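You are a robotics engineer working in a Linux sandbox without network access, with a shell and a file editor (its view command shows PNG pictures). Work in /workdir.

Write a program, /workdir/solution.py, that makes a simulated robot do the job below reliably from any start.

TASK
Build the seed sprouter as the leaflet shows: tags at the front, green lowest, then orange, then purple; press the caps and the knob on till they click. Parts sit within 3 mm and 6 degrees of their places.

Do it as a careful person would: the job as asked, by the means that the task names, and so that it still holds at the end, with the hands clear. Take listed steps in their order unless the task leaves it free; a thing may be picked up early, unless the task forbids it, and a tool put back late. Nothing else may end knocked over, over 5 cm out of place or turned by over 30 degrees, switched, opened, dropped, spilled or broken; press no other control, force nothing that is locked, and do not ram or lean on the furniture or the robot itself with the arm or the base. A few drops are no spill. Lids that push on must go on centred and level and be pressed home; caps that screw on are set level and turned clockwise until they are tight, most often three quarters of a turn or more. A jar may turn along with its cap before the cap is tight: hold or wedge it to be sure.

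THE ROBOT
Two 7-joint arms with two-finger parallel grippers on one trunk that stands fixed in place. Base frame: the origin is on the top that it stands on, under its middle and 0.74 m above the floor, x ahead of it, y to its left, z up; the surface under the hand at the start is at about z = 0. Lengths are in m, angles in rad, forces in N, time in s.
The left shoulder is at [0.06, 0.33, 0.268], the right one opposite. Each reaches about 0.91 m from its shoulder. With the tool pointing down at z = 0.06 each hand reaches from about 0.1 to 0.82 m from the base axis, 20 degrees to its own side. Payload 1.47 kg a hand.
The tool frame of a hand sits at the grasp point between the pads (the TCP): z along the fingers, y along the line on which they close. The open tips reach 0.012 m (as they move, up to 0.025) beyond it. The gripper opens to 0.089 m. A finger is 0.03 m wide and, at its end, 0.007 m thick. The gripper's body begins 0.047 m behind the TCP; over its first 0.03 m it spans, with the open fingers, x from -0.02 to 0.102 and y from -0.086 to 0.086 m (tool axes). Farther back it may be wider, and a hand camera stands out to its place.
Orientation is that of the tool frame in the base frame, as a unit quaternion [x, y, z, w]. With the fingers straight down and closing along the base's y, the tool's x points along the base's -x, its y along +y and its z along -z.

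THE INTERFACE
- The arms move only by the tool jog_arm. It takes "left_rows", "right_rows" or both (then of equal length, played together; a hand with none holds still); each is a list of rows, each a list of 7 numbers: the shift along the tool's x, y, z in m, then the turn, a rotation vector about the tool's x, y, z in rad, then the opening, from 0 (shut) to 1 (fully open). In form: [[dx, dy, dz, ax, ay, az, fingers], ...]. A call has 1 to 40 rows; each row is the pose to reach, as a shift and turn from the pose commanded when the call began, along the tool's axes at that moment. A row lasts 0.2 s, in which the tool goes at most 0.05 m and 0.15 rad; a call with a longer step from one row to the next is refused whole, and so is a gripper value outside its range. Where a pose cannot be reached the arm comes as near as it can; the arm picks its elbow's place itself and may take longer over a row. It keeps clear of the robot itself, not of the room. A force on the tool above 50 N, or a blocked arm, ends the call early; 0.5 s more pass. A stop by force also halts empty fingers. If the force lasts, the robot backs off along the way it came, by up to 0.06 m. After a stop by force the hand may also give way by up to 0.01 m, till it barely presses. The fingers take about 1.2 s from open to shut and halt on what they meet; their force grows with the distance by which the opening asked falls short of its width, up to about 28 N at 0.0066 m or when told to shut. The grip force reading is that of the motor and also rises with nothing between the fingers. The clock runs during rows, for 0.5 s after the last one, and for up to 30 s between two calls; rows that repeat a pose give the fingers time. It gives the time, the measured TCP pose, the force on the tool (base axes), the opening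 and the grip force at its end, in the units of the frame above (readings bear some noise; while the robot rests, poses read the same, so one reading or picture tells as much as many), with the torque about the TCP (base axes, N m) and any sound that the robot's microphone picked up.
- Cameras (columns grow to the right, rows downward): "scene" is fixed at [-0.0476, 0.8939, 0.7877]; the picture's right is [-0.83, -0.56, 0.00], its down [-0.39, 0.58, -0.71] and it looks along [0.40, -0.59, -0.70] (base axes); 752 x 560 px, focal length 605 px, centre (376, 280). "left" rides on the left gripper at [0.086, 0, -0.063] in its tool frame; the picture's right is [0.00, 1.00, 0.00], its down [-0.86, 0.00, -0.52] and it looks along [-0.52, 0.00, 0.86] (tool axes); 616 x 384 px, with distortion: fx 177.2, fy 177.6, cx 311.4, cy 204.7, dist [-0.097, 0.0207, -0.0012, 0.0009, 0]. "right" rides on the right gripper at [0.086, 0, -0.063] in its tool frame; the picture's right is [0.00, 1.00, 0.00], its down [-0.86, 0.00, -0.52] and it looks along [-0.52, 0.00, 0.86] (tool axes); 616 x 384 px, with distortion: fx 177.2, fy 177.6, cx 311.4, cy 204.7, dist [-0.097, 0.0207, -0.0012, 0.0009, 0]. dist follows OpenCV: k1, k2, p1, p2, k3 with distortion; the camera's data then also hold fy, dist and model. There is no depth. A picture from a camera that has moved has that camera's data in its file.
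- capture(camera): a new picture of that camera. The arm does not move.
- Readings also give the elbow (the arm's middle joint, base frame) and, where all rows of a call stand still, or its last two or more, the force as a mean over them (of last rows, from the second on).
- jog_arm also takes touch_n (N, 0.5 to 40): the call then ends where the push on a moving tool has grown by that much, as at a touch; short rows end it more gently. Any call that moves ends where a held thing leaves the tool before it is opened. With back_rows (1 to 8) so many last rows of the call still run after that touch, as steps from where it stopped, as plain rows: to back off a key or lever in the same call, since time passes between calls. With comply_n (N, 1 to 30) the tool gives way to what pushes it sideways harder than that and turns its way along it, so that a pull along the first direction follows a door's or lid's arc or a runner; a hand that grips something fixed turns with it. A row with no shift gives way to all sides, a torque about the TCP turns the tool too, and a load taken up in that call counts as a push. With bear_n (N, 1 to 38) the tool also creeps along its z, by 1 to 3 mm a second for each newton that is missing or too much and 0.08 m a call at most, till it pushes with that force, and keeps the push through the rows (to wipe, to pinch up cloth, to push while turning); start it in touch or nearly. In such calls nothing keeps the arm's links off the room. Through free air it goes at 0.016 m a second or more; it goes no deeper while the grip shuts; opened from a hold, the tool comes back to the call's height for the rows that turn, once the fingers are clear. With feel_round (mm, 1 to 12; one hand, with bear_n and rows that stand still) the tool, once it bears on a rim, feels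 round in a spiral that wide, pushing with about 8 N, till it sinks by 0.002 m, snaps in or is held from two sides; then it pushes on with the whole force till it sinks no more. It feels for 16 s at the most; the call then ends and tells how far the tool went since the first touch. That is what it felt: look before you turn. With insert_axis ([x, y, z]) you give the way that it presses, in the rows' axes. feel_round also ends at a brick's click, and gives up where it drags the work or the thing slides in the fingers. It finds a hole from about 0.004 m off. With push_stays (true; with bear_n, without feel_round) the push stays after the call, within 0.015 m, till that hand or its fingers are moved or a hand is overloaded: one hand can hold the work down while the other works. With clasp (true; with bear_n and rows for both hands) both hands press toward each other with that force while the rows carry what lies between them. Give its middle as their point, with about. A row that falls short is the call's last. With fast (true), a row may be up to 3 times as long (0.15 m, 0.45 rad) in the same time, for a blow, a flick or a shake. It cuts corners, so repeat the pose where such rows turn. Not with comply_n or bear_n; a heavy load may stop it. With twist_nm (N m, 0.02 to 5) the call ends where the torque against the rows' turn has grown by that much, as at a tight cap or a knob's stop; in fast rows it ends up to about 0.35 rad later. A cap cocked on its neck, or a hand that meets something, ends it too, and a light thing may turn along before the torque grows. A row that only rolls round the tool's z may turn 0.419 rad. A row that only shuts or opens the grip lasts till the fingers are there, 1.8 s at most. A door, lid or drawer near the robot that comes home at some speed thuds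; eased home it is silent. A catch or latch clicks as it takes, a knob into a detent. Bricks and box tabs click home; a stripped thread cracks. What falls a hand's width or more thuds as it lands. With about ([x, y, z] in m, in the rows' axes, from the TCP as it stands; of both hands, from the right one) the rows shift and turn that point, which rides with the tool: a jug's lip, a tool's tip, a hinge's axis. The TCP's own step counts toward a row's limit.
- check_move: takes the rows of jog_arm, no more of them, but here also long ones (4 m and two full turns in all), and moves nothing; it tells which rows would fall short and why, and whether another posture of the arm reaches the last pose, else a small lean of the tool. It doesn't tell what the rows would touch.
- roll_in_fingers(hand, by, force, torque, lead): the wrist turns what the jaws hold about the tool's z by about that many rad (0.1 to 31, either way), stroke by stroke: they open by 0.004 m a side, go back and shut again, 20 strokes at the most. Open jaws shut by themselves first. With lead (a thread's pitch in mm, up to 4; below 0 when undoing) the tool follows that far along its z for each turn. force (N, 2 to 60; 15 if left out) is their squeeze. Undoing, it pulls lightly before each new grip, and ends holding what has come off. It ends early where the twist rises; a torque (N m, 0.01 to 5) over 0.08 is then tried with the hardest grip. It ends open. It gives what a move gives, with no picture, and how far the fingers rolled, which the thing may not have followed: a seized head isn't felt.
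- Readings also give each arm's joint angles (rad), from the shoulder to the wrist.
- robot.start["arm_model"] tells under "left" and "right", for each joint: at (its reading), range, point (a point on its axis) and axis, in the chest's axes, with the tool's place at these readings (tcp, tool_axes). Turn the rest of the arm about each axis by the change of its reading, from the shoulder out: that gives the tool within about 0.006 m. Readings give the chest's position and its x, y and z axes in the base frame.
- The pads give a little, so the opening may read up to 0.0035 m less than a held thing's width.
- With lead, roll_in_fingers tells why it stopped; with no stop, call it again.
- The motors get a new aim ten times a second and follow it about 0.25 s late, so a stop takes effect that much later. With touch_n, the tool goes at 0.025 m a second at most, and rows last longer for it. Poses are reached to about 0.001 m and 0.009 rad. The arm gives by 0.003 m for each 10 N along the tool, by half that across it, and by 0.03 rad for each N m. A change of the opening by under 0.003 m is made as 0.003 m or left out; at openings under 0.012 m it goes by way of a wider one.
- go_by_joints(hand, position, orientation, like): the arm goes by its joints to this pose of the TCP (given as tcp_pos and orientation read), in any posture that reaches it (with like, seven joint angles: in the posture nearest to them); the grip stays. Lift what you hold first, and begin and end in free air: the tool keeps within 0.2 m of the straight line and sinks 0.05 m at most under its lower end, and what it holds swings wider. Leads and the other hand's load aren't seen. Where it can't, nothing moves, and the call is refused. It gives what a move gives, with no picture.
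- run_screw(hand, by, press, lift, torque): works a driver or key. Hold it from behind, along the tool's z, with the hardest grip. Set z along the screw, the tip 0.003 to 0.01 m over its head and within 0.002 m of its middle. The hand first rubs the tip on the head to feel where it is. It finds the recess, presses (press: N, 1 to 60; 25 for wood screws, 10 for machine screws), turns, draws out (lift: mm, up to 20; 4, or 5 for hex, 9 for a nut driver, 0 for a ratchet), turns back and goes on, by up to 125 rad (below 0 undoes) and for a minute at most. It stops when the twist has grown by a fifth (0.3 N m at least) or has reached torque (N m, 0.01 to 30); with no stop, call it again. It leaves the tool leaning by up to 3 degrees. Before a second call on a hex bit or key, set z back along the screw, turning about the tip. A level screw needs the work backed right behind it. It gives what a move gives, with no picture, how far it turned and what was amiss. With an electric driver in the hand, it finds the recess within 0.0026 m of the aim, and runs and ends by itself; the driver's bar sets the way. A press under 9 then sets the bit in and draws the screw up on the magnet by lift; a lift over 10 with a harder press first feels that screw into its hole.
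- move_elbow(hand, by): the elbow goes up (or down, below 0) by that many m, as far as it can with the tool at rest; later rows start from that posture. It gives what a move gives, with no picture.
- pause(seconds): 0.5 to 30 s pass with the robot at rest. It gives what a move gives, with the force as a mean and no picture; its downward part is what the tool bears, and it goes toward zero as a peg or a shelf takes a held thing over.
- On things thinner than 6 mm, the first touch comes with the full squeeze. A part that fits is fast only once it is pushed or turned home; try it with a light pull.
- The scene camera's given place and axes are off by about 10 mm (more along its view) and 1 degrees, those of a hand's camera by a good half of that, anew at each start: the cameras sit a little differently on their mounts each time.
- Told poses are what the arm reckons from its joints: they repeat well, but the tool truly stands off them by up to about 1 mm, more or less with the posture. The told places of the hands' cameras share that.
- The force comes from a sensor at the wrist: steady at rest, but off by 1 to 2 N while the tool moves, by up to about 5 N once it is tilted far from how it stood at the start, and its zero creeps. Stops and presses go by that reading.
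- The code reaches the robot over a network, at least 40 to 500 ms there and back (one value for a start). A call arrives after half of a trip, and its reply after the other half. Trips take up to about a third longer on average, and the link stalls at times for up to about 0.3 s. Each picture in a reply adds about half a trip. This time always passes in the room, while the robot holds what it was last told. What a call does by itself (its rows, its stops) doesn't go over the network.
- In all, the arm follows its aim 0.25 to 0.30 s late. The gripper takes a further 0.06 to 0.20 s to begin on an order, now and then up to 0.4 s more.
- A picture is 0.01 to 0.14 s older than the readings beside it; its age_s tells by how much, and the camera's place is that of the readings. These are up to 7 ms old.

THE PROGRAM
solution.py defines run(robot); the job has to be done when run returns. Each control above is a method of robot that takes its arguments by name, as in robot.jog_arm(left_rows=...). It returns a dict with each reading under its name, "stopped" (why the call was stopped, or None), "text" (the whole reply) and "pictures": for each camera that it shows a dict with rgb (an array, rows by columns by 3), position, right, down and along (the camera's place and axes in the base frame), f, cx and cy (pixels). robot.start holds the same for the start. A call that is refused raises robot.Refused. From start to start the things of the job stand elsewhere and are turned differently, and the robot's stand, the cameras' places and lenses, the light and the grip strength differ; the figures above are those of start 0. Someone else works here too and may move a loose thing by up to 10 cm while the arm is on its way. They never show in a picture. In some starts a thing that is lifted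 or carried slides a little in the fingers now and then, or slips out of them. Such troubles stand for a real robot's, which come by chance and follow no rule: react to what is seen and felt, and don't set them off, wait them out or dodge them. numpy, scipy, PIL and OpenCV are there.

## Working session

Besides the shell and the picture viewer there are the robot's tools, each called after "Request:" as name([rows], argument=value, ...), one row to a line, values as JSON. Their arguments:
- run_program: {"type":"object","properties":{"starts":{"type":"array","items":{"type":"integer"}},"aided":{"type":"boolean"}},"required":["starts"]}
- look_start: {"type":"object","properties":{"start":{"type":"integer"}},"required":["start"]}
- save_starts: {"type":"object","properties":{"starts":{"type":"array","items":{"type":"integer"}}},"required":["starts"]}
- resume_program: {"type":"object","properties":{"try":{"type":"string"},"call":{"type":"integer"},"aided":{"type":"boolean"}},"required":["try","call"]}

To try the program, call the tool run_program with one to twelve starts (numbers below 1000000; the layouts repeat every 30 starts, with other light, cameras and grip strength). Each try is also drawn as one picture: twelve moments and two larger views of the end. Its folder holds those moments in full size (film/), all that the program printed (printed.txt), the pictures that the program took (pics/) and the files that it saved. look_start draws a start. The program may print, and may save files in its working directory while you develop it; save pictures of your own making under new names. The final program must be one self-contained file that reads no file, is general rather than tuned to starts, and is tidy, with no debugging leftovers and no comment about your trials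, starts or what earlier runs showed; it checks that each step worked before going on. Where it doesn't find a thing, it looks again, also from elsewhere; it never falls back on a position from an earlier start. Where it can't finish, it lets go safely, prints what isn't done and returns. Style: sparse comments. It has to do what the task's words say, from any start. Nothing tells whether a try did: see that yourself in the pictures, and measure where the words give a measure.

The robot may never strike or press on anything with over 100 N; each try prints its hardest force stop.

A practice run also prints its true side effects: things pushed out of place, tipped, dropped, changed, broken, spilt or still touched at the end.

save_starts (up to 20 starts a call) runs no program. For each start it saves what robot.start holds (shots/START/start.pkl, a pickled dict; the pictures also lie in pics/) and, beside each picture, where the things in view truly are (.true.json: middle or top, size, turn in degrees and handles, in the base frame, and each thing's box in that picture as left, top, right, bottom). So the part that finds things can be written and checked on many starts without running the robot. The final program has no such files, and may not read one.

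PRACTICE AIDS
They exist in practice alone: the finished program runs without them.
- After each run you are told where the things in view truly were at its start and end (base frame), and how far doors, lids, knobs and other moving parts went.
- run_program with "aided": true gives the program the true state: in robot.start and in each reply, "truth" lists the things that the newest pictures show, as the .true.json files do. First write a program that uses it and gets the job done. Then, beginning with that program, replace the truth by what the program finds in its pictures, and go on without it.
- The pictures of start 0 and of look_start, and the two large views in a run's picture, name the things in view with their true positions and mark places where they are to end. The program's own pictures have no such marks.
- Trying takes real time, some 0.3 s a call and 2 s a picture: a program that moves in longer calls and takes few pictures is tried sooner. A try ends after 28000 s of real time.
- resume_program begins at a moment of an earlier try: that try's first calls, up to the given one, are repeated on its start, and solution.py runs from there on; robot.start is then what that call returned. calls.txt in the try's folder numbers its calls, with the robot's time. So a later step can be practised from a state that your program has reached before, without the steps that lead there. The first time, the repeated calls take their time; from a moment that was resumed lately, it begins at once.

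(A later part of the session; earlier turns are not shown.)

```bash
cd /workdir && cat src/00_geom.py src/10_models.py src/30_arm.py src/40_motion.py
```

```text
"""Builds the three-storey seed sprouter. Poses are 4 x 4 matrices in the base frame."""
from collections import namedtuple
from contextlib import suppress
from functools import lru_cache
from itertools import product

import cv2
import numpy as np
from scipy.spatial.transform import Rotation

MM = 0.001
PI = np.pi
DEG = PI / 180
EX, EY, EZ = np.eye(3)
inv = np.linalg.inv
norm = np.linalg.norm


def wrap(angle, period=2 * PI):
    return (angle + period / 2) % period - period / 2


def shift(x=0.0, y=0.0, z=0.0):
    T = np.eye(4)
    T[:3, 3] = x, y, z
    return T


def turn(vector):
    T = np.eye(4)
    T[:3, :3] = cv2.Rodrigues(np.asarray(vector, float))[0]
    return T


def turn_about(point, vector):
    return shift(*point) @ turn(vector) @ shift(*-point)


def twist(v):
    return shift(*v[:3]) @ turn(v[3:6])


def untwist(T):
    return np.r_[T[:3, 3], Rotation.from_matrix(T[:3, :3]).as_rotvec()]


def flat(x, y, z, yaw):
    return shift(x, y, z) @ turn(EZ * yaw)


def yaw_of(T):
    return np.arctan2(T[1, 0], T[0, 0])


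def apply(T, points):
    return np.asarray(points) @ T[:3, :3].T + T[:3, 3]


def raised(T, height):
    return shift(z=height) @ T


def gap(A, B):
    v = untwist(inv(A) @ B)
    return norm(v[:3]), norm(v[3:])


def box(x0, x1, y0, y1, z0, z1):
    """Corners of a box whose bounds are given in mm."""
    return np.array([[x, y, z] for x in (x0, x1) for y in (y0, y1) for z in (z0, z1)]) * MM


def slab(half, z0, z1):
    return box(-half, half, -half, half, z0, z1)


def cylinder(radius, z0, z1, x=0.0, y=0.0):
    a = np.arange(32) * PI / 16
    return np.vstack([np.c_[x + radius * np.cos(a), y + radius * np.sin(a), np.full(32, z)]
                      for z in (z0, z1)]) * MM


# Colour changes met when crossing an edge from outside to inside.
PALE = np.array([-0.3, 0.3, 1.0])
MINT = np.array([-1.0, 0.8, 0.4])
GREEN = np.array([-1.0, 1.0, 0.0])
RED = np.array([0.5, -1.0, 0.0])
PURPLE = np.array([0.0, -1.0, 1.0])
ORANGE = np.array([0.8, 0.0, -1.2])
DARK = np.full(3, -1 / 3)


def dots(xs, ys, zs):
    return np.array([[x, y, z] for x in xs for y in ys for z in zs]) * MM


def quartered(points):
    return [apply(turn(EZ * k * PI / 2), points) for k in range(4)]


def squares(halves, z):
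    return np.vstack([side for h in halves
                      for side in quartered(dots(np.linspace(-h, h, h // 3 + 2)[1:], [h], [z]))])


def circles(radii, z, x=0.0, y=0.0):
    return np.vstack([cylinder(r, z, z, x, y)[:32:2] for r in radii])


class Kind:
    """Shape of a part; the origin is under its middle and its front faces -y.

    solids are boxes that fill it. bodies are convex pieces seen by their silhouette and marks
    flat figures on upward faces. paint tells which colour is seen where. front is the feature
    that shows which way it faces: its colour, points on it, points beside it and its normal.
    blank is where a plate lacks its colour. folds is the symmetry about z.
    """

    def __init__(self, name, solids, bodies=(), paint=(), marks=(), front=None, blank=None,
                 folds=1):
        self.name, self.bodies, self.marks = name, list(bodies), list(marks)
        self.paint, self.front, self.blank, self.folds = list(paint), front, blank, folds
        self.middles = np.array([s.mean(0) for s in solids])
        self.halves = np.array([np.ptp(s, axis=0) / 2 for s in solids])
        self.corners = np.vstack(solids)
        self.height = self.corners[:, 2].max()
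        self.radius = norm(self.corners[:, :2], axis=1).max()
        self.points = np.vstack([
            dots(*[np.linspace(a, b, int((b - a) / 20) + 2) for a, b in zip(s[0] / MM, s[-1] / MM)])
            for s in solids])


def walls(inner, outer, z0, z1):
    return [wall for a, b in ((inner, outer), (-outer, -inner))
            for wall in (box(a, b, -outer, outer, z0, z1), box(-outer, outer, a, b, z0, z1))]


def plate_kind(name, half, height, colour, contrast, blank):
    plate = box(-half, half, -1.5, 1.5, 0, height)
    paint = [(colour, dots(range(2 - half, half - 1, 3), [0], [height - 3]))]
    return Kind(name, [plate], [(plate, contrast)], paint, blank=blank, folds=2)


def round_kind(name, radius, height, colour, contrast):
    body = np.vstack([cylinder(radius, 1, height - 1), cylinder(radius - 1, 0, height)])
    paint = [(colour, cylinder(radius * 0.6, 3, height - 3)[::4])]
    return Kind(name, [slab(radius, 0, height)], [(body, contrast)], paint, folds=24)


BASIN = Kind("basin", [slab(72, 0, 10), *walls(55, 64, 10, 46)],
             [(slab(64, 10, 46), GREEN), (slab(71.7, 1, 9.5), GREEN)],
             [("teal", squares([48, 55, 62], 28)), ("wood", squares([75, 81, 87], 28))],
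             front=("pale", dots(range(-30, 31, 6), [-64], [20, 32]),
                    dots([-50, -43, 43, 50], [-64], [20, 32]), 0.5 * EZ - EY))
HOLDER = box(-20.5, 20.5, -83, -73.2, 8, 21)
TRAY = Kind("tray",
            [slab(53, 0, 4), *walls(55, 58, 6, 42), HOLDER,
             box(-20.5, 20.5, -75, -56, 8, 11), box(22, 30, 22, 30, 6, 21)],
            [(np.vstack([slab(58, 6, 42), slab(53, 0, 0)]), MINT), (HOLDER, PALE)],
            [("pale", squares([30, 46, 51, 56], 8)), ("pale", squares([46, 51, 56], 40)),
             ("wood", squares([63, 68, 73], 24))],
            marks=[(box(-17.4, 17.4, -79.8, -76.2, 21, 21), DARK)],
            front=("pale", dots(range(-18, 19, 6), [-81.4, -74.7], [21]),
                   dots([-34, -28, 28, 34], [-81.4, -74.7], [21]), EZ))
SIEVE = Kind("sieve", [slab(51, 0, 6), box(-1.5, 1.5, -49, 49, 6, 28)], [(slab(51, 4.5, 6), PALE)],
             [("white", squares([15, 35, 42, 48], 6)), ("wood", squares([55, 60, 65], 6))],
             marks=[(cylinder(8.5, 6, 6, 26, 26), DARK)],
             front=("wood", circles([2, 4], 4, 26, 26), circles([13], 6, 26, 26), EZ))
LID = Kind("lid", [slab(58, 0, 10), slab(5, 10, 25)], [(slab(58, 6, 10), GREEN)],
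           [("green", squares([15, 30, 48, 54], 9)), ("wood", squares([62, 67, 72], 9))],
           marks=[(bar, DARK) for y in (37, 43)
                  for bar in quartered(box(-20, 20, y - 1, y + 1, 10.2, 10.2))], folds=4)
DIVIDER = plate_kind("divider", 49, 22, "green", GREEN, dots([-1, 0, 1], [0], range(2, 9)))
TAGS = [plate_kind(colour + " tag", 17, 26, colour, contrast,
                   dots(range(-12, 13), [0], range(16, 22)))
        for colour, contrast in (("green", GREEN), ("orange", ORANGE), ("purple", PURPLE))]
CAP = round_kind("cap", 7.3, 24, "red", RED)
KNOB = round_kind("knob", 12, 24, "white", PALE)
ROUND = CAP, KNOB
PLATES = DIVIDER, *TAGS
LARGE = TRAY, SIEVE, LID
SLOTS = (40, -40, 0)
# The rack's solid goes on into the table, so that depth in it counts from its top.
RACK = Kind("rack", [box(-113, 63.5, -55, 55, -13, 13)],
            paint=[("wood", dots(range(-110, 61, 10), [-60, -20, 20, 60], [19]))])
SPROUTER = Kind("sprouter", [box(-60, 60, -83, 60, 0, 165)])
LEAN = turn(-EX * 30 * DEG)
LEAFLET = Kind("leaflet", [box(-212, 212, 15 * k, 175, 26 * k, 26 * k + 28) for k in range(10)],
               [(apply(LEAN, box(-210, 210, 0, 0, 3, 297)), PALE)],
               [("white", apply(LEAN, dots(range(-204, 205, 8), [0], [10, 60]))),
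                ("wood", dots(range(-204, 205, 8), [-8, -16], [0])),
                ("wood", dots([-222, -232, 222, 232], range(0, 50, 8), [0]))])


class Thing:
    """A part in the room; base is the thing that carries it, or itself."""

    def __init__(self, kind, pose, fallen=False):
        self.kind, self.pose, self.base = kind, pose, self
        self.fallen, self.astray, self.checked = fallen, False, False
        self.failed, self.guesses, self.setbacks = [], [], 0

    @property
    def middle(self):
        return apply(self.pose, EZ * self.kind.height / 2)


class Boxes:
    """The solids of some things, for distance and line-of-sight queries."""

    def __init__(self, things):
        frames = [inv(t.pose @ shift(*m)) for t in things for m in t.kind.middles]
        self.frames = np.array(frames).reshape(-1, 4, 4)
        self.halves = np.array([h for t in things for h in t.kind.halves]).reshape(-1, 1, 3)

    def local(self, points):
        return points @ self.frames[:, :3, :3].transpose(0, 2, 1) + self.frames[:, None, :3, 3]

    def distance(self, points):
        d = abs(self.local(points)) - self.halves
        return (norm(np.maximum(d, 0), axis=2) + np.minimum(d.max(2), 0)).min(0, initial=1.0)

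    def floor(self, points):
        """Height of the highest broad solid under or over each point."""
        over = (abs(self.local(points)) < self.halves + 2 * MM)[..., :2].all(2)
        tops = inv(self.frames)[:, 2, 3:] + self.halves[..., 2]
        return (tops * over * (self.halves[..., :2].min(2) > 0.03)).max(0, initial=0.0)

    def hide(self, eye, points, grow):
        start = self.local(eye[None])
        way = self.local(points) - start + 1e-12
        halves = np.maximum(self.halves + grow, 1e-5)
        a, b = (-halves - start) / way, (halves - start) / way
        enter, leave = np.minimum(a, b).max(2), np.maximum(a, b).min(2)
        return ((enter < leave) & (leave > 0) & (enter < 1)).any(0)


UPPER_ARM = np.array([0.0525, 0, 0.293])
FOREARM = np.array([-0.0775, 0, 0.3425])
WRIST_TO_TCP = np.array([-0.076, 0, 0.2468])
HALF_TURN = np.diag([-1.0, -1.0, 1.0])
LOWEST = np.array([-2.6, -1.9, -1.6, 0.55, -1.9, 0.12, -2.95])
HIGHEST = np.array([2.6, 1.9, 1.6, 3.05, 1.9, 2.6, 2.95])
DOWN = turn(EX * PI)
TIP = 0.025
COLUMN = 0.062
FULL_OPENING = 0.0888
POLE = Thing(Kind("pole", [box(-150, 52, -52, 52, 0, 70), box(-150, 72, -32, 32, 60, 103),
                           box(-150, 20, -30, 30, 103, 900)]), np.eye(4))


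class Trouble(Exception):
    """A step did not go as planned."""


class Blocked(Trouble):
    """An arm cannot get to where it should."""


class Lost(Trouble):
    """A thing cannot be found."""


def about_z(a):
    c, s, o = np.cos(a), np.sin(a), np.zeros_like(a)
    return np.stack([c, -s, o, s, c, o, o, o, o + 1], -1).reshape(np.shape(a) + (3, 3))


def about_y(a):
    c, s, o = np.cos(a), np.sin(a), np.zeros_like(a)
    return np.stack([c, o, s, o, o + 1, o, -s, o, c], -1).reshape(np.shape(a) + (3, 3))


@lru_cache(64)
def hand_balls(opening):
    """Spheres (x, y, z, radius) that fill the gripper, in the tool frame."""
    w = opening / MM / 2
    half = [(x, w + 3.5, z, 3.5) for x in (-11.5, -4, 4, 11.5) for z in (21.5, 15, 9)]
    half += [(x, w + 6, z, 6) for x in (-9, 0, 9) for z in (3, -5, -13)]
    half += [(x, w + 9, -22, 10) for x in (-8, 8)]
    half += [(0, 22 + w, -38, 16), (0, 40 + 0.65 * w, -56, 18)]
    half += [(x, 26, z, 25) for x in (-15, 15) for z in (-74, -110, -145)]
    half += [(-48, 14, z, 16) for z in (-110, -132)]
    balls = half + [(x, -y, z, r) for x, y, z, r in half] + [(60, 0, -98, 12), (88, 0, -72, 20)]
    return np.array(balls) * MM


def moved(T, balls):
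    return np.c_[apply(T, balls[:, :3]), balls[:, 3]]


def ball_gap(A, B):
    return (norm(A[:, None, :3] - B[None, :, :3], axis=2) - A[:, None, 3] - B[None, :, 3]).min()


def path(stops, step, swing=0.13):
    """Poses from the first stop through the others, at most that far apart."""
    poses = []
    for A, B in zip(stops, stops[1:]):
        v = untwist(inv(A) @ B)
        n = int(max(norm(v[:3]) / step, norm(v[3:]) / swing)) + 1
        poses += [A @ twist(v * k / n) for k in range(1, n + 1)]
    return poses


def backed(T, distance):
    """A tool pose drawn back as nearly upward as the gap between its fingers allows."""
    up = EZ - T[:3, 1] * T[2, 1]
    return shift(*up * distance / norm(up)) @ T


class Arm:
    def __init__(self, robot, side):
        self.robot, self.side = robot, side
        model = robot.start["arm_model"][side]
        self.shoulder = np.add(robot.start["chest position"], model["point"][0])
        self.outward = np.sign(self.shoulder[1])
        self.signs = np.where(np.arange(7) % 2, 1, np.sign(model["axis"][0][2]))
        self.column = np.array([[*self.shoulder[:2], z, COLUMN] for z in np.arange(0, 0.3, 0.04)])
        self.stand = np.vstack([self.column, [*self.shoulder, 0.115]])
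        self.gains = white_balance(robot.start["pictures"][side]["rgb"])
        self.mount, self.clicked = np.zeros(6), False
        self.held = self.hold = self.first_hold = None
        self.read(robot.start)
        self.aim, self.opening = self.pose, self.width

    def read(self, reply):
        self.q = np.array(reply[self.side + "_joint angles"])
        self.pose = self.forward(self.q)[0]
        self.pose[:3, 3] = reply[self.side + "_tcp_pos"]
        self.width = reply[self.side + "_gripper_width"]
        self.force = np.array(reply[self.side + "_wrist_force"])
        if self.held:
            self.held.pose = self.pose @ self.hold

    def forward(self, q):
        """The tool pose, and spheres around the links from the shoulder out."""
        q = q * self.signs
        upper = about_z(q[0]) @ about_y(q[1]) @ about_z(q[2])
        fore = upper @ about_y(q[3])
        hand = fore @ about_z(q[4]) @ about_y(q[5])
        elbow = self.shoulder + upper @ UPPER_ARM
        wrist = elbow + fore @ FOREARM
        T = shift(*(wrist + hand @ WRIST_TO_TCP))
        T[:3, :3] = hand @ about_z(q[6]) @ HALF_TURN
        balls = [[*(self.shoulder + upper[:, 2] * z), 0.085] for z in (0, 0.1, 0.2)]
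        balls += [[*elbow, 0.115], [*(wrist - fore[:, 2] * 0.27), 0.09]]
        balls += [[*(wrist - fore[:, 2] * z), 0.075] for z in (0.18, 0.09, 0)]
        balls += [[*(T[:3, 3] - T[:3, 2] * z), 0.055] for z in (0.26, 0.19)]
        return T, np.array(balls)

    def posture(self, T):
        """The most relaxed joint angles for a tool pose and their cost, or None."""
        q7 = np.linspace(LOWEST[6], HIGHEST[6], 237)
        hand = T[:3, :3] @ HALF_TURN @ about_z(-q7)
        v = (self.shoulder - T[:3, 3]) @ hand + WRIST_TO_TCP
        a, b = norm(UPPER_ARM), norm(FOREARM)
        straight = np.arctan2(*UPPER_ARM[::2]) - np.arctan2(*FOREARM[::2])
        found = []
        with np.errstate(invalid="ignore"):
            q4 = straight + np.arccos(((v * v).sum(1) - a * a - b * b) / (2 * a * b))
            u = -FOREARM - about_y(-q4) @ UPPER_ARM
            bend = np.arccos(u[:, 2] / np.hypot(v[:, 0], v[:, 2]))
            for way in (1, -1):
                q6 = wrap(np.arctan2(-v[:, 0], v[:, 2]) + way * bend)
                w = np.einsum("nij,nj->ni", about_y(q6), v)
                q5 = wrap(np.arctan2(0, u[:, 0]) - np.arctan2(w[:, 1], w[:, 0]))
                R = hand @ about_y(-q6) @ about_z(-q5) @ about_y(-q4)
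                for s in (1, -1):
                    found.append(np.c_[np.arctan2(s * R[:, 1, 2], s * R[:, 0, 2]),
                                       s * np.arccos(R[:, 2, 2]),
                                       np.arctan2(s * R[:, 2, 1], -s * R[:, 2, 0]), q4, q5, q6, q7])
        Q = np.vstack(found)
        # With the upper arm upright, joints 1 and 3 share an axis.
        share = Q[:, 2] * (abs(Q[:, 1]) < 0.06)
        Q[:, 0], Q[:, 2] = wrap(Q[:, 0] + share), Q[:, 2] - share
        Q[:, 1] *= np.cos(share)
        Q = Q[((Q >= LOWEST) & (Q <= HIGHEST)).all(1)]
        if not len(Q):
            return None
        cost = (0.5 * Q[:, 2] ** 2 + 8 * (np.sin(Q[:, 1]) * np.sin(Q[:, 2])) ** 2
                + 0.15 * Q[:, 4] ** 2 + 2 * np.maximum(abs(Q[:, 6]) - 2.2, 0) ** 2
                + 3 * np.maximum(1.1 - Q[:, 3], 0) ** 2 + 10 * np.maximum(Q[:, 3] - 2.8, 0) ** 2
                + 8 * np.maximum(0.45 - Q[:, 5], 0) ** 2)
        return Q[cost.argmin()] * self.signs, cost.min()

    @property
    def load(self):
        return apply(self.hold, self.held.kind.points) if self.held else None

    def hand(self, T, opening=None):
        return moved(T, hand_balls(max(self.width, self.opening) if opening is None else opening))

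    def balls(self, q):
        T, links = self.forward(q)
        return np.vstack([links, self.hand(T)])

    def jog(self, poses, **options):
        """Play tool poses as rows, keeping track of the pose that is commanded."""
        for first in range(0, len(poses), 40):
            part = poses[first:first + 40]
            fingers = min(self.opening / FULL_OPENING, 1.0)
            rows = [untwist(inv(self.aim) @ T).tolist() + [float(fingers)] for T in part]
            try:
                reply = self.robot.jog_arm(**{self.side + "_rows": rows}, **options)
            except self.robot.Refused as refusal:
                raise Blocked("the %s arm fell behind" % self.side) from refusal
            self.read(reply)
            self.clicked |= any(row.startswith("heard") and ("snap" in row or "click" in row)
                                for row in reply["text"].splitlines())
            if reply["stopped"]:
                way = path([self.aim, *part], 0.3 * MM, 0.01)
                self.aim = min(way, key=lambda T: np.dot(gap(T, self.pose), (1, 0.1)))
            else:
                self.aim = part[-1]
            error = untwist(inv(self.aim) @ self.pose)
            if norm(self.force) < 3 and not reply["stopped"]:
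                astray = norm(error[:3]) > 1.5 * MM or norm(error[3:]) > 0.015
                self.aim = self.aim @ twist(error * (1 if astray else 0.2))
            if self.held and self.width < 1.2 * MM:
                thing, self.held = self.held, None
                thing.astray = True
                raise Trouble("the %s left the fingers" % thing.kind.name)
            if reply["stopped"]:
                break
        return reply

    def follow(self, poses):
        reply = self.jog(poses)
        distance, angle = gap(self.pose, poses[-1])
        if reply["stopped"] or distance > 6 * MM or angle > 0.04:
            self.aim = self.pose
            raise Blocked("the %s arm did not arrive (%s)" % (self.side, reply["stopped"]))

    def move(self, *stops, step=0.04):
        self.follow(path([self.aim, *stops], step))

    def feel(self, T, force, step=2 * MM):
        """Go slowly toward T until the push has grown by force."""
        return self.jog(path([self.aim, T], step), touch_n=force)

    def press(self, limit, travel):
        """Push down a little harder each time until something clicks, then ease off."""
        lowest, zero = self.aim[2, 3] - travel, self.force[2]
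        for _ in range(20):
            if self.clicked or self.force[2] - zero > limit or self.pose[2, 3] < lowest:
                break
            if self.jog([raised(self.aim, -1.5 * MM)] * 2)["stopped"]:
                break
            self.note("press", self.force, (self.pose[2, 3] - lowest) / MM)
        self.jog([raised(self.aim, self.pose[2, 3] - self.aim[2, 3])])

    def grip(self, opening):
        self.opening = opening
        return self.jog([self.aim])


def tool_down(x, y, z, camera_side):
    return flat(x, y, z, camera_side) @ DOWN


class Room:
    """What stands on the table, and how the arms get around it."""

    def __init__(self, robot):
        self.robot = robot
        self.arms = [Arm(robot, "left"), Arm(robot, "right")]
        self.things = []

    def other(self, arm):
        return self.arms[arm is self.arms[0]]

    def obstacles(self, *ignored, extra=()):
        skip = ignored + tuple(arm.held for arm in self.arms)
        return Boxes([t for t in self.things if t not in skip] + [POLE, *extra])

    def clearance(self, arm, q, boxes, T=None, opening=None, load=None):
        """Least room around an arm and its load, leaving out the other arm's moving links."""
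        reached, links = arm.forward(q)
        T = reached if T is None else T
        load = np.zeros((0, 4)) if load is None else np.c_[apply(T, load), np.zeros(len(load))]
        balls = np.vstack([links[3:], arm.hand(T, opening), load])
        room = np.minimum(boxes.distance(balls[:, :3]), balls[:, 2]) - balls[:, 3]
        hand = np.vstack([arm.hand(T, FULL_OPENING), load])
        own = np.vstack([arm.column, links[:3] - [0, 0, 0, 0.025]])
        return min(room.min(), ball_gap(hand, own) - 0.017,
                   ball_gap(links[6:], arm.stand) + 0.02,
                   ball_gap(np.vstack([links[3:], hand]), self.other(arm).stand) - 0.017)

    def escape(self, arm, T):
        """The way out from a column so near that only wide open fingers keep clear of it."""
        for owner in self.arms:
            if ball_gap(arm.hand(T, 0.03), owner.column) < 0.028:
                away = (T[:3, 3] - owner.shoulder) * [1, 1, 0]
                return shift(*0.025 * away / norm(away))
        return None

    def waypoints(self, arm, goal, limit):
        """Postures to pass after the start and before the goal, the plainest choices first."""
        def above(T, z, pull, swing):
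            inward = np.r_[(arm.shoulder - T[:3, 3])[:2], 0]
            T = shift(*np.cross(inward, EZ) * swing / norm(inward)) @ raised(T, max(z - T[2, 3], 0))
            for share in np.linspace(pull, 1, 6):
                found = arm.posture(shift(*inward * (1 - 0.4 / norm(inward)) * share) @ T)
                if found and found[1] < limit:
                    return [found[0]]
            return []

        yield [], []
        for swing, pull, z in product((0, 0.1, -0.1), (0, 1), (0.14, 0.2, 0.26, 0.32, 0.38)):
            yield [above(T, z, pull, swing) if swing or pull or T[2, 3] < z else []
                   for T in (arm.pose, goal)]

    def route(self, arm, goal):
        """Joint angles along a clear way to goal."""
        end = arm.posture(goal)
        if end is None:
            raise Blocked("the %s arm cannot reach that far" % arm.side)
        boxes, load = self.obstacles(), arm.load
        rooms = np.array([self.clearance(arm, q, boxes, load=load) for q in (arm.q, end[0])])
        ends = np.array([arm.pose[:3, 3], goal[:3, 3]])

        def clear(q, margin):
            away = norm(arm.forward(q)[0][:3, 3] - ends, axis=1)
            need = min(margin, *(rooms - 4 * MM + 4 * margin * away))
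            return self.clearance(arm, q, boxes, load=load) >= need

        rolls, margins = (None, 0.5, 1, 0), [0.015] if arm.held else [0.03, 0.012]
        for roll_at, margin in [*product(rolls, margins), *product(rolls, [0.005])]:
            for first, last in self.waypoints(arm, goal, end[1] + 1.5):
                out, back, way = [arm.q] + first, last + [end[0]], []
                if roll_at is not None:
                    q = out[-1] + roll_at * (back[0] - out[-1])
                    out += [np.r_[q[:6], out[-1][6]], np.r_[q[:6], back[0][6]]]
                for a, b in zip(out + back, out[1:] + back):
                    length = gap(arm.forward(a)[0], arm.forward(b)[0])[0]
                    n = int(max(abs(b - a).max() / 0.12, length / 0.03)) + 1
                    way += list(np.linspace(a, b, n + 1)[1:])
                if all(clear(q, margin) for q in way):
                    return way
        raise Blocked("no clear way for the %s arm" % arm.side)

    def make_way(self, arm, postures):
        """Swing the other arm aside if it stands near these postures of arm."""
        other = self.other(arm)
        swept = np.vstack([arm.balls(q) for q in postures])
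        best, choice = ball_gap(swept, other.balls(other.q)[3:]), None
        for bearing in np.array([0, 25, 45, 65, 85]) * DEG * other.outward:
            if best > (0.09 if choice is None else 0.16):
                break
            x, y = other.shoulder[:2] + 0.38 * np.array([np.cos(bearing), np.sin(bearing)])
            roll = np.clip(other.q[6] * other.signs[6], -2, 2)
            T = tool_down(x, y, 0.34, bearing - roll)
            room = ball_gap(swept, other.balls(other.posture(T)[0])[3:])
            if room > best + 0.01:
                best, choice = room, T
        if choice is not None:
            self.drive(other, self.route(other, choice), choice)

    def drive(self, arm, way, goal):
        stops = [arm.forward(q)[0] for q in way[:-1]] + [goal]
        arm.follow(path([arm.aim, *stops], 0.045, 0.14))
        if norm(arm.forward(arm.q)[1][3] - arm.forward(way[-1])[1][3]) > 0.06:
            with suppress(self.robot.Refused):
                arm.read(self.robot.go_by_joints(
                    hand=arm.side, position=goal[:3, 3].tolist(), like=way[-1].tolist(),
                    orientation=Rotation.from_matrix(goal[:3, :3]).as_quat().tolist()))
                arm.aim = arm.pose

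    def travel(self, arm, goal, then=()):
        """Go to goal; then names tool poses that are to follow from there."""
        way = self.route(arm, goal)
        later = [found[0] for found in map(arm.posture, then) if found]
        self.make_way(arm, way[::-2] + later)
        self.drive(arm, way, goal)
```

```bash
cd /workdir && cat src/70_task.py
```

```text
FIRST_FLOOR = 0.039
STOREY = 0.035
IN_HAND = np.array([4 * MM, 0.5 * MM, 4 * MM, 0.005, 0.02, 0.005])
IN_PLANE = np.array([1, 0, 1, 0, 1, 0])
LOOSE = np.array([5 * MM, 5 * MM, 5 * MM, 0.05, 0.05, 0.05])
# How far above its seat, in mm, a part may stop and still have entered it.
ENTERED = {TRAY: 2.5, SIEVE: 2.5, CAP: 10, DIVIDER: 6, LID: 2.5, KNOB: 8, **dict.fromkeys(TAGS, 5)}


def steps():
    """Each part and its seat in the basin's frame, in the leaflet's order."""
    for level, tag in enumerate(TAGS):
        floor = FIRST_FLOOR + level * STOREY
        yield TRAY, shift(z=floor)
        yield SIEVE, shift(z=floor + 0.004)
        yield CAP, shift(0.026, 0.026, floor + 0.005)
        yield tag, shift(0, -0.0782, floor + 0.012)
        yield DIVIDER, shift(z=floor + 0.010)
    yield LID, shift(z=floor + STOREY)
    yield KNOB, shift(z=floor + STOREY + 0.011)


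def off_the_pads(arm):
    return arm.width < (GRIPS[arm.held.kind].width - 2) * MM


class Builder(Planner):
    def find_mouth(self, thing, shot):
        """Turn a round part end for end if the end that faces the camera belies its pose."""
        kind = thing.kind
        z = min((0, kind.height), key=lambda z: norm(apply(thing.pose, z * EZ) - shot.eye))
        rings = [apply(thing.pose, circles([r], z / MM)) for r in (1.5, 750 * kind.halves[0, 0])]
        centre, rim = sample(shot.image, shot.project(rings))[..., 0]
        self.note("mouth", centre.mean() / np.median(rim), z == 0, norm(thing.middle - shot.eye))
        dark = 0.57 if kind is CAP and abs(thing.pose[2, 2]) < 0.9 else 0.75
        if (centre.mean() < dark * np.median(rim)) != (z == 0):
            thing.pose = reversed_pose(kind, thing.pose)
        thing.checked = norm(thing.middle - shot.eye) < 0.2

    def find_top(self, thing, shot):
        """Turn a lying plate so that its lettering or notch is where the picture has it."""
        kind = thing.kind
        thing.pose = min((thing.pose, reversed_pose(kind, thing.pose)), key=lambda T: np.mean(
            sample(shot.image, shot.project(apply(T, kind.blank)[None])) @ kind.bodies[0][1]))

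    def look_into(self, thing):
        """Look at one end of a lying round part from low down."""
        arm = min(self.arms, key=lambda arm: abs(norm(arm.shoulder - thing.middle) - 0.48)
                  + 0.3 * sum(a is arm for a, _ in thing.failed))
        axis = np.arctan2(thing.pose[1, 2], thing.pose[0, 2])
        turns = [tool_down(0, 0, 0, axis + end) @ turn(-EY * tilt * DEG)
                 for tilt in (25, 12, 0) for end in (0, PI)]
        thing.checked = True
        self.find_mouth(thing, self.locate(arm, thing, turns, (38, 48, 28), 0.112))

    def inspect(self, arm, thing, tool):
        level = tool_down(0, 0, 0, yaw_of(tool))
        if thing.kind in PLATES and upright(thing.pose):
            sides = [level @ turn(EZ * a) for a in (-PI / 2, PI / 2)]
            shot = self.locate(arm, thing, sides, (25, 38), 0.17)
        else:
            shot = self.locate(arm, thing, [level, tool] if upright(thing.pose) else [level])
        if thing.kind in PLATES and thing.pose[2, 2] < 0.85:
            self.find_top(thing, shot)
        if thing.kind.front and not self.face(thing, [shot], self.rest([thing])):
            self.face(thing, [shot] + self.all_round(thing, thing.middle), self.rest([thing]))
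        if thing.kind in ROUND and abs(thing.pose[2, 2]) > 0.9:
            self.find_mouth(thing, shot)

    def check_hold(self, arm, shot):
        """Correct the hold if the picture shows that a large part has slid in the fingers."""
        first, frame = arm.pose @ arm.first_hold, arm.pose @ shift(z=0.018)
        trials = [Thing(arm.held.kind, raised(first, -z * MM)) for z in (0, 5, 10, 15)]
        support = [adjust([[t]], [shot], [], (5, 3, 2), IN_HAND, frame)[0] for t in trials]
        best = np.argmax([s - 10 * abs(first - t.pose)[2, 3] for s, t in zip(support, trials)])
        slide = untwist(inv(frame) @ trials[best].pose @ inv(first) @ frame)
        self.note("hold", support[best], slide[[0, 2, 4]] / MM)
        plain = support[best] > 0.6
        if plain or (support[best] > 0.3 and arm.held.kind is TRAY and slide[2] > 2.5 * MM):
            slip = twist(slide * IN_PLANE) if plain else shift(z=slide[2])
            arm.held.pose = frame @ slip @ inv(frame) @ first
            arm.hold = inv(arm.pose) @ arm.held.pose

    def close_on(self, arm, thing, width):
        arm.grip(0)
        if not max(width - 3.5 * MM, 1.5 * MM) < arm.width < width + 1.5 * MM:
            thing.fallen = True
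            raise Trouble("the fingers missed the " + thing.kind.name)

    def take(self, thing, plan):
        arm, hold, tool = plan.arm, plan.hold, thing.pose @ inv(plan.hold)
        arm.opening = self.opening(arm, tool, thing.kind, plan.width)
        self.travel(arm, backed(tool, 0.045), [tool])
        if not self.refine(thing, self.shoot(arm)):
            raise Trouble("the %s is not where it was" % thing.kind.name)
        tool = thing.pose @ inv(hold)
        arm.move(backed(tool, 0.042))
        if arm.feel(tool, 6, 4 * MM)["stopped"] and gap(arm.pose, tool)[0] > 3 * MM:
            raise Trouble("the fingers met something above the " + thing.kind.name)
        if thing.kind in PLATES and not upright(thing.pose):
            arm.feel(backed(tool, -4 * MM), 2, 0.5 * MM)
        self.close_on(arm, thing, plan.width)
        arm.hold = arm.first_hold = twist(untwist(inv(arm.pose) @ tool) * IN_PLANE) @ hold
        arm.held = thing.base = thing
        thing.guesses = [thing.pose]
        if self.escape(arm, tool) is not None:
            tool = self.escape(arm, tool) @ tool
        arm.move(raised(tool, 0.008), step=0.003)
        arm.move(raised(tool, 0.06), step=0.015)

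    def drag(self, thing, plan):
        arm, tool = plan.arm, thing.pose @ inv(plan.hold)
        arm.grip(0)
        self.travel(arm, raised(tool, 0.03), [tool])
        arm.feel(raised(tool, -5 * MM), 2, MM)
        pressed, thing.astray = raised(arm.aim, -1.2 * MM), True
        arm.move(pressed, shift(*(plan.goal - thing.pose)[:2, 3]) @ pressed, step=3 * MM)
        self.note("DRAGGED", arm.force, (pressed - tool)[2, 3] / MM)
        thing.pose = plan.goal
        arm.move(raised(arm.aim, 0.05), step=0.015)

    def let_go(self, arm):
        arm.held = None
        arm.grip(min(arm.width + RELEASE, FULL_OPENING))
        arm.move(backed(arm.aim, 0.02), backed(arm.aim, 0.07), step=0.015)

    def shake_out(self, arm):
        """Free a part that has slid up between the fingers, where it may catch on a pad."""
        for _ in range(3):
            arm.move(raised(arm.aim, 0.03), step=0.015)
            room = self.clearance(arm, arm.q, self.obstacles(), opening=FULL_OPENING)
            if room > 0.022:
                break
        arm.held.astray, arm.held = True, None
        arm.grip(FULL_OPENING)
        swing = np.clip(room - 4 * MM, 0, 0.018)
        arm.jog([arm.aim @ shift(way * swing) for way in (1, -1) * 4 + (0,)], fast=True)

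    def set_down(self, arm, goal):
        thing, tool = arm.held, goal @ inv(arm.hold)
        self.travel(arm, raised(tool, 0.045), [tool])
        arm.move(raised(tool, 0.025))
        arm.feel(raised(tool, -8 * MM), 5 if thing.kind is DIVIDER else 2, 1.5 * MM)
        self.note("down", (arm.pose - tool)[2, 3] / MM)
        if off_the_pads(arm):
            self.shake_out(arm)
            raise Trouble("the %s had slid off the pads" % thing.kind.name)
        thing.pose = y_down(thing.kind, goal)
        self.let_go(arm)

    def hand_over(self, arm, goal):
        """Hold a plate out by its edges, for the other hand to take by its faces."""
        thing, other, tool = arm.held, self.other(arm), goal @ inv(arm.hold)
        x, grip = -np.sign(inv(arm.hold)[0, 3]) * HANDOVER, GRIPS[thing.kind]
        other.opening = (grip.width + grip.slack) * MM
        z = thing.kind.height - grip.depth * MM
        catch = min((pinch(goal @ flat(x, 0, z, yaw), 0) for yaw in (0, PI)),
                    key=lambda T: self.effort(other, T, other.opening, self.obstacles()))
        self.travel(arm, backed(tool, 0.12))
        self.travel(other, backed(catch, 0.12))
        arm.move(tool, step=0.02)
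        other.move(backed(catch, 0.03), step=0.02)
        other.feel(catch, 4, 3 * MM)
        self.close_on(other, thing, grip.width * MM)
        other.held = thing
        other.hold = other.first_hold = inv(catch) @ goal
        self.let_go(arm)
        other.move(backed(catch, 0.07), step=0.02)

    def line_up(self, arm, seat):
        """Hover over the seat until a picture confirms the hold and the sprouter's place."""
        basin = self.basin
        rise = max(t.pose[2, 3] + t.kind.height for t in self.group(basin)) + 0.02 - seat[2, 3]
        located = False
        for _ in range(4):
            before = basin.pose @ seat @ inv(arm.hold)
            self.travel(arm, raised(before, rise), [before])
            if off_the_pads(arm):
                raise Trouble("the %s has shifted in the fingers" % arm.held.kind.name)
            shot = self.shoot(arm)
            if arm.held.kind in LARGE:
                self.check_hold(arm, shot)
            if not (self.refine(basin, shot) or located):
                located = self.locate(arm, basin, [before])
                continue
            tool = basin.pose @ seat @ inv(arm.hold)
            if np.dot(gap(before, tool), (1, 0.1)) < 5 * MM:
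                arm.move(raised(tool, rise - 6 * MM))
                return tool
        raise Trouble("the %s cannot be lined up" % arm.held.kind.name)

    def lower(self, arm, tool, tries):
        """Let the part down; while it stands on a rim, try the likeliest spot not yet tried."""
        kind = arm.held.kind
        spots = np.stack(np.meshgrid(*[np.linspace(-4, 4, 41)] * 2), -1)
        along, across = (spots @ tool[:2, :2]).transpose(2, 0, 1)
        odds = (1 + (along / 2.4) ** 2 + (across / 1.8) ** 2) ** -2.5
        T, clear = tool, (8 if kind in LARGE else 13) * MM
        for _ in range(tries):
            arm.feel(raised(T, -8 * MM), 8 if kind in ROUND else 3.5, 1.5 * MM)
            *tried, short = (arm.pose - tool)[:3, 3] / MM
            self.note("short", short, np.array(tried), (T - tool)[:2, 3] / MM)
            if short < -6:
                raise Trouble("the %s meets no seat" % kind.name)
            if short < ENTERED[kind] or arm.clicked:
                return True
            for spot in (tried, (T - tool)[:2, 3] / MM):
                odds *= 1 - 0.8 * np.exp(-(norm(spots - spot, axis=2) / 0.75) ** 4)
            T = shift(*spots.reshape(-1, 2)[cv2.blur(odds, (5, 5)).argmax()] * MM) @ tool
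            arm.move(raised(arm.aim, clear), raised(T, short * MM + clear), step=0.008)
        return False

    def push_home(self, arm, thing):
        """Press on a part with the shut fingers; returns how far above its seat it then stands."""
        top = raised(thing.pose @ inv(arm.first_hold), GRIPS[thing.kind].depth * MM)
        arm.grip(0)
        arm.move(raised(top, 0.02))
        arm.feel(raised(top, -0.012), 4, 1.5 * MM)
        self.note("TAP", (arm.pose - top)[2, 3] / MM)
        if thing.kind in ROUND:
            arm.press(42, 4 * MM)
        high = arm.pose[2, 3] - top[2, 3]
        arm.move(raised(arm.aim, 0.06), step=0.015)
        return high

    def seen_offset(self, arm, thing):
        """How far from its seat a picture shows a part, or None if it is not made out."""
        shot, seat = self.shoot(arm), inv(self.basin.pose) @ thing.pose
        self.refine(self.basin, shot)
        thing.pose = self.basin.pose @ seat
        trial = Thing(thing.kind, thing.pose)
        support = adjust([[trial]], [shot], self.rest([thing]), (5, 3, 2, 2), LOOSE)[0]
        self.note("confirm", support, untwist(inv(thing.pose) @ trial.pose) / MM)
        return gap(thing.pose, trial.pose)[0] if support > 0.6 else None

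    def is_home(self, arm, thing, high):
        """Check a part that was let go that high over its seat: by ear, by eye, then by touch."""
        if thing.kind in ROUND and arm.clicked:
            return True
        offset = None if thing.kind in ROUND else self.seen_offset(arm, thing)
        if thing.kind is TRAY:
            # A push on its rim could upset the stack.
            return offset is None or offset < 6.5 * MM
        if offset is not None and offset < 3 * MM and abs(high) < 2 * MM:
            return True
        return -5 * MM < self.push_home(arm, thing) < 2.5 * MM or arm.clicked

    def insert(self, arm, seat):
        thing, arm.clicked = arm.held, False
        for tries in (6, 14):
            tool, pose = self.line_up(arm, seat), self.basin.pose @ seat
            thing.guesses = [pose, raised(pose, 8 * MM)]
            if self.lower(arm, tool, tries):
                break
        else:
            raise Trouble("the %s does not go in" % thing.kind.name)
        if thing.kind in ROUND:
            arm.press(36, 3 * MM)
        high = (arm.pose @ arm.first_hold - pose)[2, 3]
        thing.pose, thing.astray = pose, True
        with suppress(Blocked):
            self.let_go(arm)
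        if not self.is_home(arm, thing, high):
            raise Trouble("the %s did not go home" % thing.kind.name)
        if thing.kind in ROUND and not arm.clicked:
            print("The %s is pressed down, but no click was heard." % thing.kind.name)
        thing.base, thing.astray = self.basin, False
        self.things.sort(key=lambda t: t is thing)

    def transfer(self, thing, seat, aside):
        """Carry a thing one stage on its way to its seat."""
        if thing.astray:
            self.find_part(thing)
        if thing.kind in ROUND and not (upright(thing.pose) or thing.checked or thing.failed):
            self.look_into(thing)
        plan, last = self.plan(thing, self.basin.pose @ seat, aside)
        self.note("plan", thing.kind.name, plan.arm.side, plan.cost, last, plan.goal[:3, 3])
        before, tool = thing.pose, thing.pose @ inv(plan.hold)
        thing.failed.append((plan.arm, tool))
        self.inspect(plan.arm, thing, tool)
        if thing.kind in ROUND and thing.pose[2, 2] * before[2, 2] > 0.9:
            thing.pose = thing.pose @ turn(EZ * yaw_of(inv(thing.pose) @ before))
        distance, angle = gap(before, thing.pose)
        self.note("seen", distance / MM, angle)
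        if distance > 6 * MM or angle > 0.15:
            thing.failed.pop()
            return
        if not plan.width:
            return self.drag(thing, plan)
        self.take(thing, plan)
        if last:
            self.insert(plan.arm, inv(self.basin.pose) @ plan.goal)
        elif gap(plan.goal, MEETING)[0] < MM:
            self.hand_over(plan.arm, plan.goal)
        else:
            self.set_down(plan.arm, plan.goal)
        thing.failed, thing.setbacks = [], 0

    def unload(self, arm, seat):
        """Set the held part down on a free spot."""
        thing, takes = arm.held, [Plan(0, arm, arm.hold, arm.width, None)]
        plan = self.detour(thing, takes, np.eye(4), alike(thing.kind, self.basin.pose @ seat))
        if plan.goal is None:
            plan = self.detour(thing, takes, lying(thing.kind), None)
        if plan.goal is None:
            raise Blocked("no place to set the %s down" % thing.kind.name)
        self.set_down(arm, plan.goal)

    def clear_hands(self, seat):
        """Put down what is still held, if need be right where it is, and draw back."""
        for arm in self.arms:
            if arm.held:
                with suppress(Trouble):
                    arm.move(raised(arm.aim, 0.04), step=0.01)
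            if arm.held:
                with suppress(Trouble):
                    self.unload(arm, seat)
            if arm.held:
                arm.held.astray = True
                with suppress(Trouble):
                    arm.feel(raised(arm.aim, -arm.aim[2, 3]), 2, 3 * MM)
            if arm.held or self.clearance(arm, arm.q, self.obstacles()) < 0.01:
                with suppress(Trouble):
                    self.let_go(arm)

    def attempt(self, thing, seat, aside=False):
        """Try a transfer, ending with empty hands; True once the thing is in its seat."""
        try:
            self.transfer(thing, seat, aside)
        except Lost:
            raise
        except Trouble as trouble:
            self.note("TROUBLE", trouble)
            print("Setback: %s." % trouble)
            thing.setbacks += 1
            thing.astray |= (thing.fallen or thing.kind in ROUND) and thing.setbacks % 3 == 2
        finally:
            self.clear_hands(seat)
        return thing.base is self.basin

    def lay_out(self):
        """Stand the caps up, and get them and the knob out of the growing sprouter's way."""
        grown, seats = [Thing(SPROUTER, self.basin.pose)], dict(steps())
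        for thing in [t for t in self.things if t.kind in ROUND]:
            for _ in range(8):
                takes = self.takes(thing, thing.pose, grown, 12) if upright(thing.pose) else []
                handy = takes and takes[0].cost < 1.3
                if (handy or thing.setbacks > 2) and not thing.astray and thing.middle[2] < 0.013:
                    break
                self.attempt(thing, seats[thing.kind], aside=True)

    def fetch(self, kind, seat):
        loose = [t for t in self.things if t.kind is kind and t.base is not self.basin]
        loose.sort(key=lambda t: norm(t.middle - self.basin.middle) - upright(t.pose))
        if not any(self.attempt(thing, seat) for thing in (3 * loose)[:3] for _ in range(10)):
            raise Trouble("the %s could not be brought to its seat" % kind.name)

    def park(self):
        for arm in sorted(self.arms, key=lambda arm: -arm.pose[1, 3] * arm.outward):
            with suppress(Trouble):
                self.travel(arm, tool_down(0.38, 0.45 * arm.outward, 0.34, 0))

    def build(self):
        todo = list(steps())
        try:
            self.survey()
            self.lay_out()
            while todo:
                self.fetch(*todo[0])
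                del todo[0]
            print("The sprouter is built.")
        except Exception as trouble:
            self.note("STOPPED", trouble if isinstance(trouble, Trouble) else __import__("traceback").format_exc())
            print("Stopped: %s. Not done: %s." % (trouble, ", ".join(k.name for k, _ in todo)))
        self.park()


def run(robot):
    Builder(robot).build()
```

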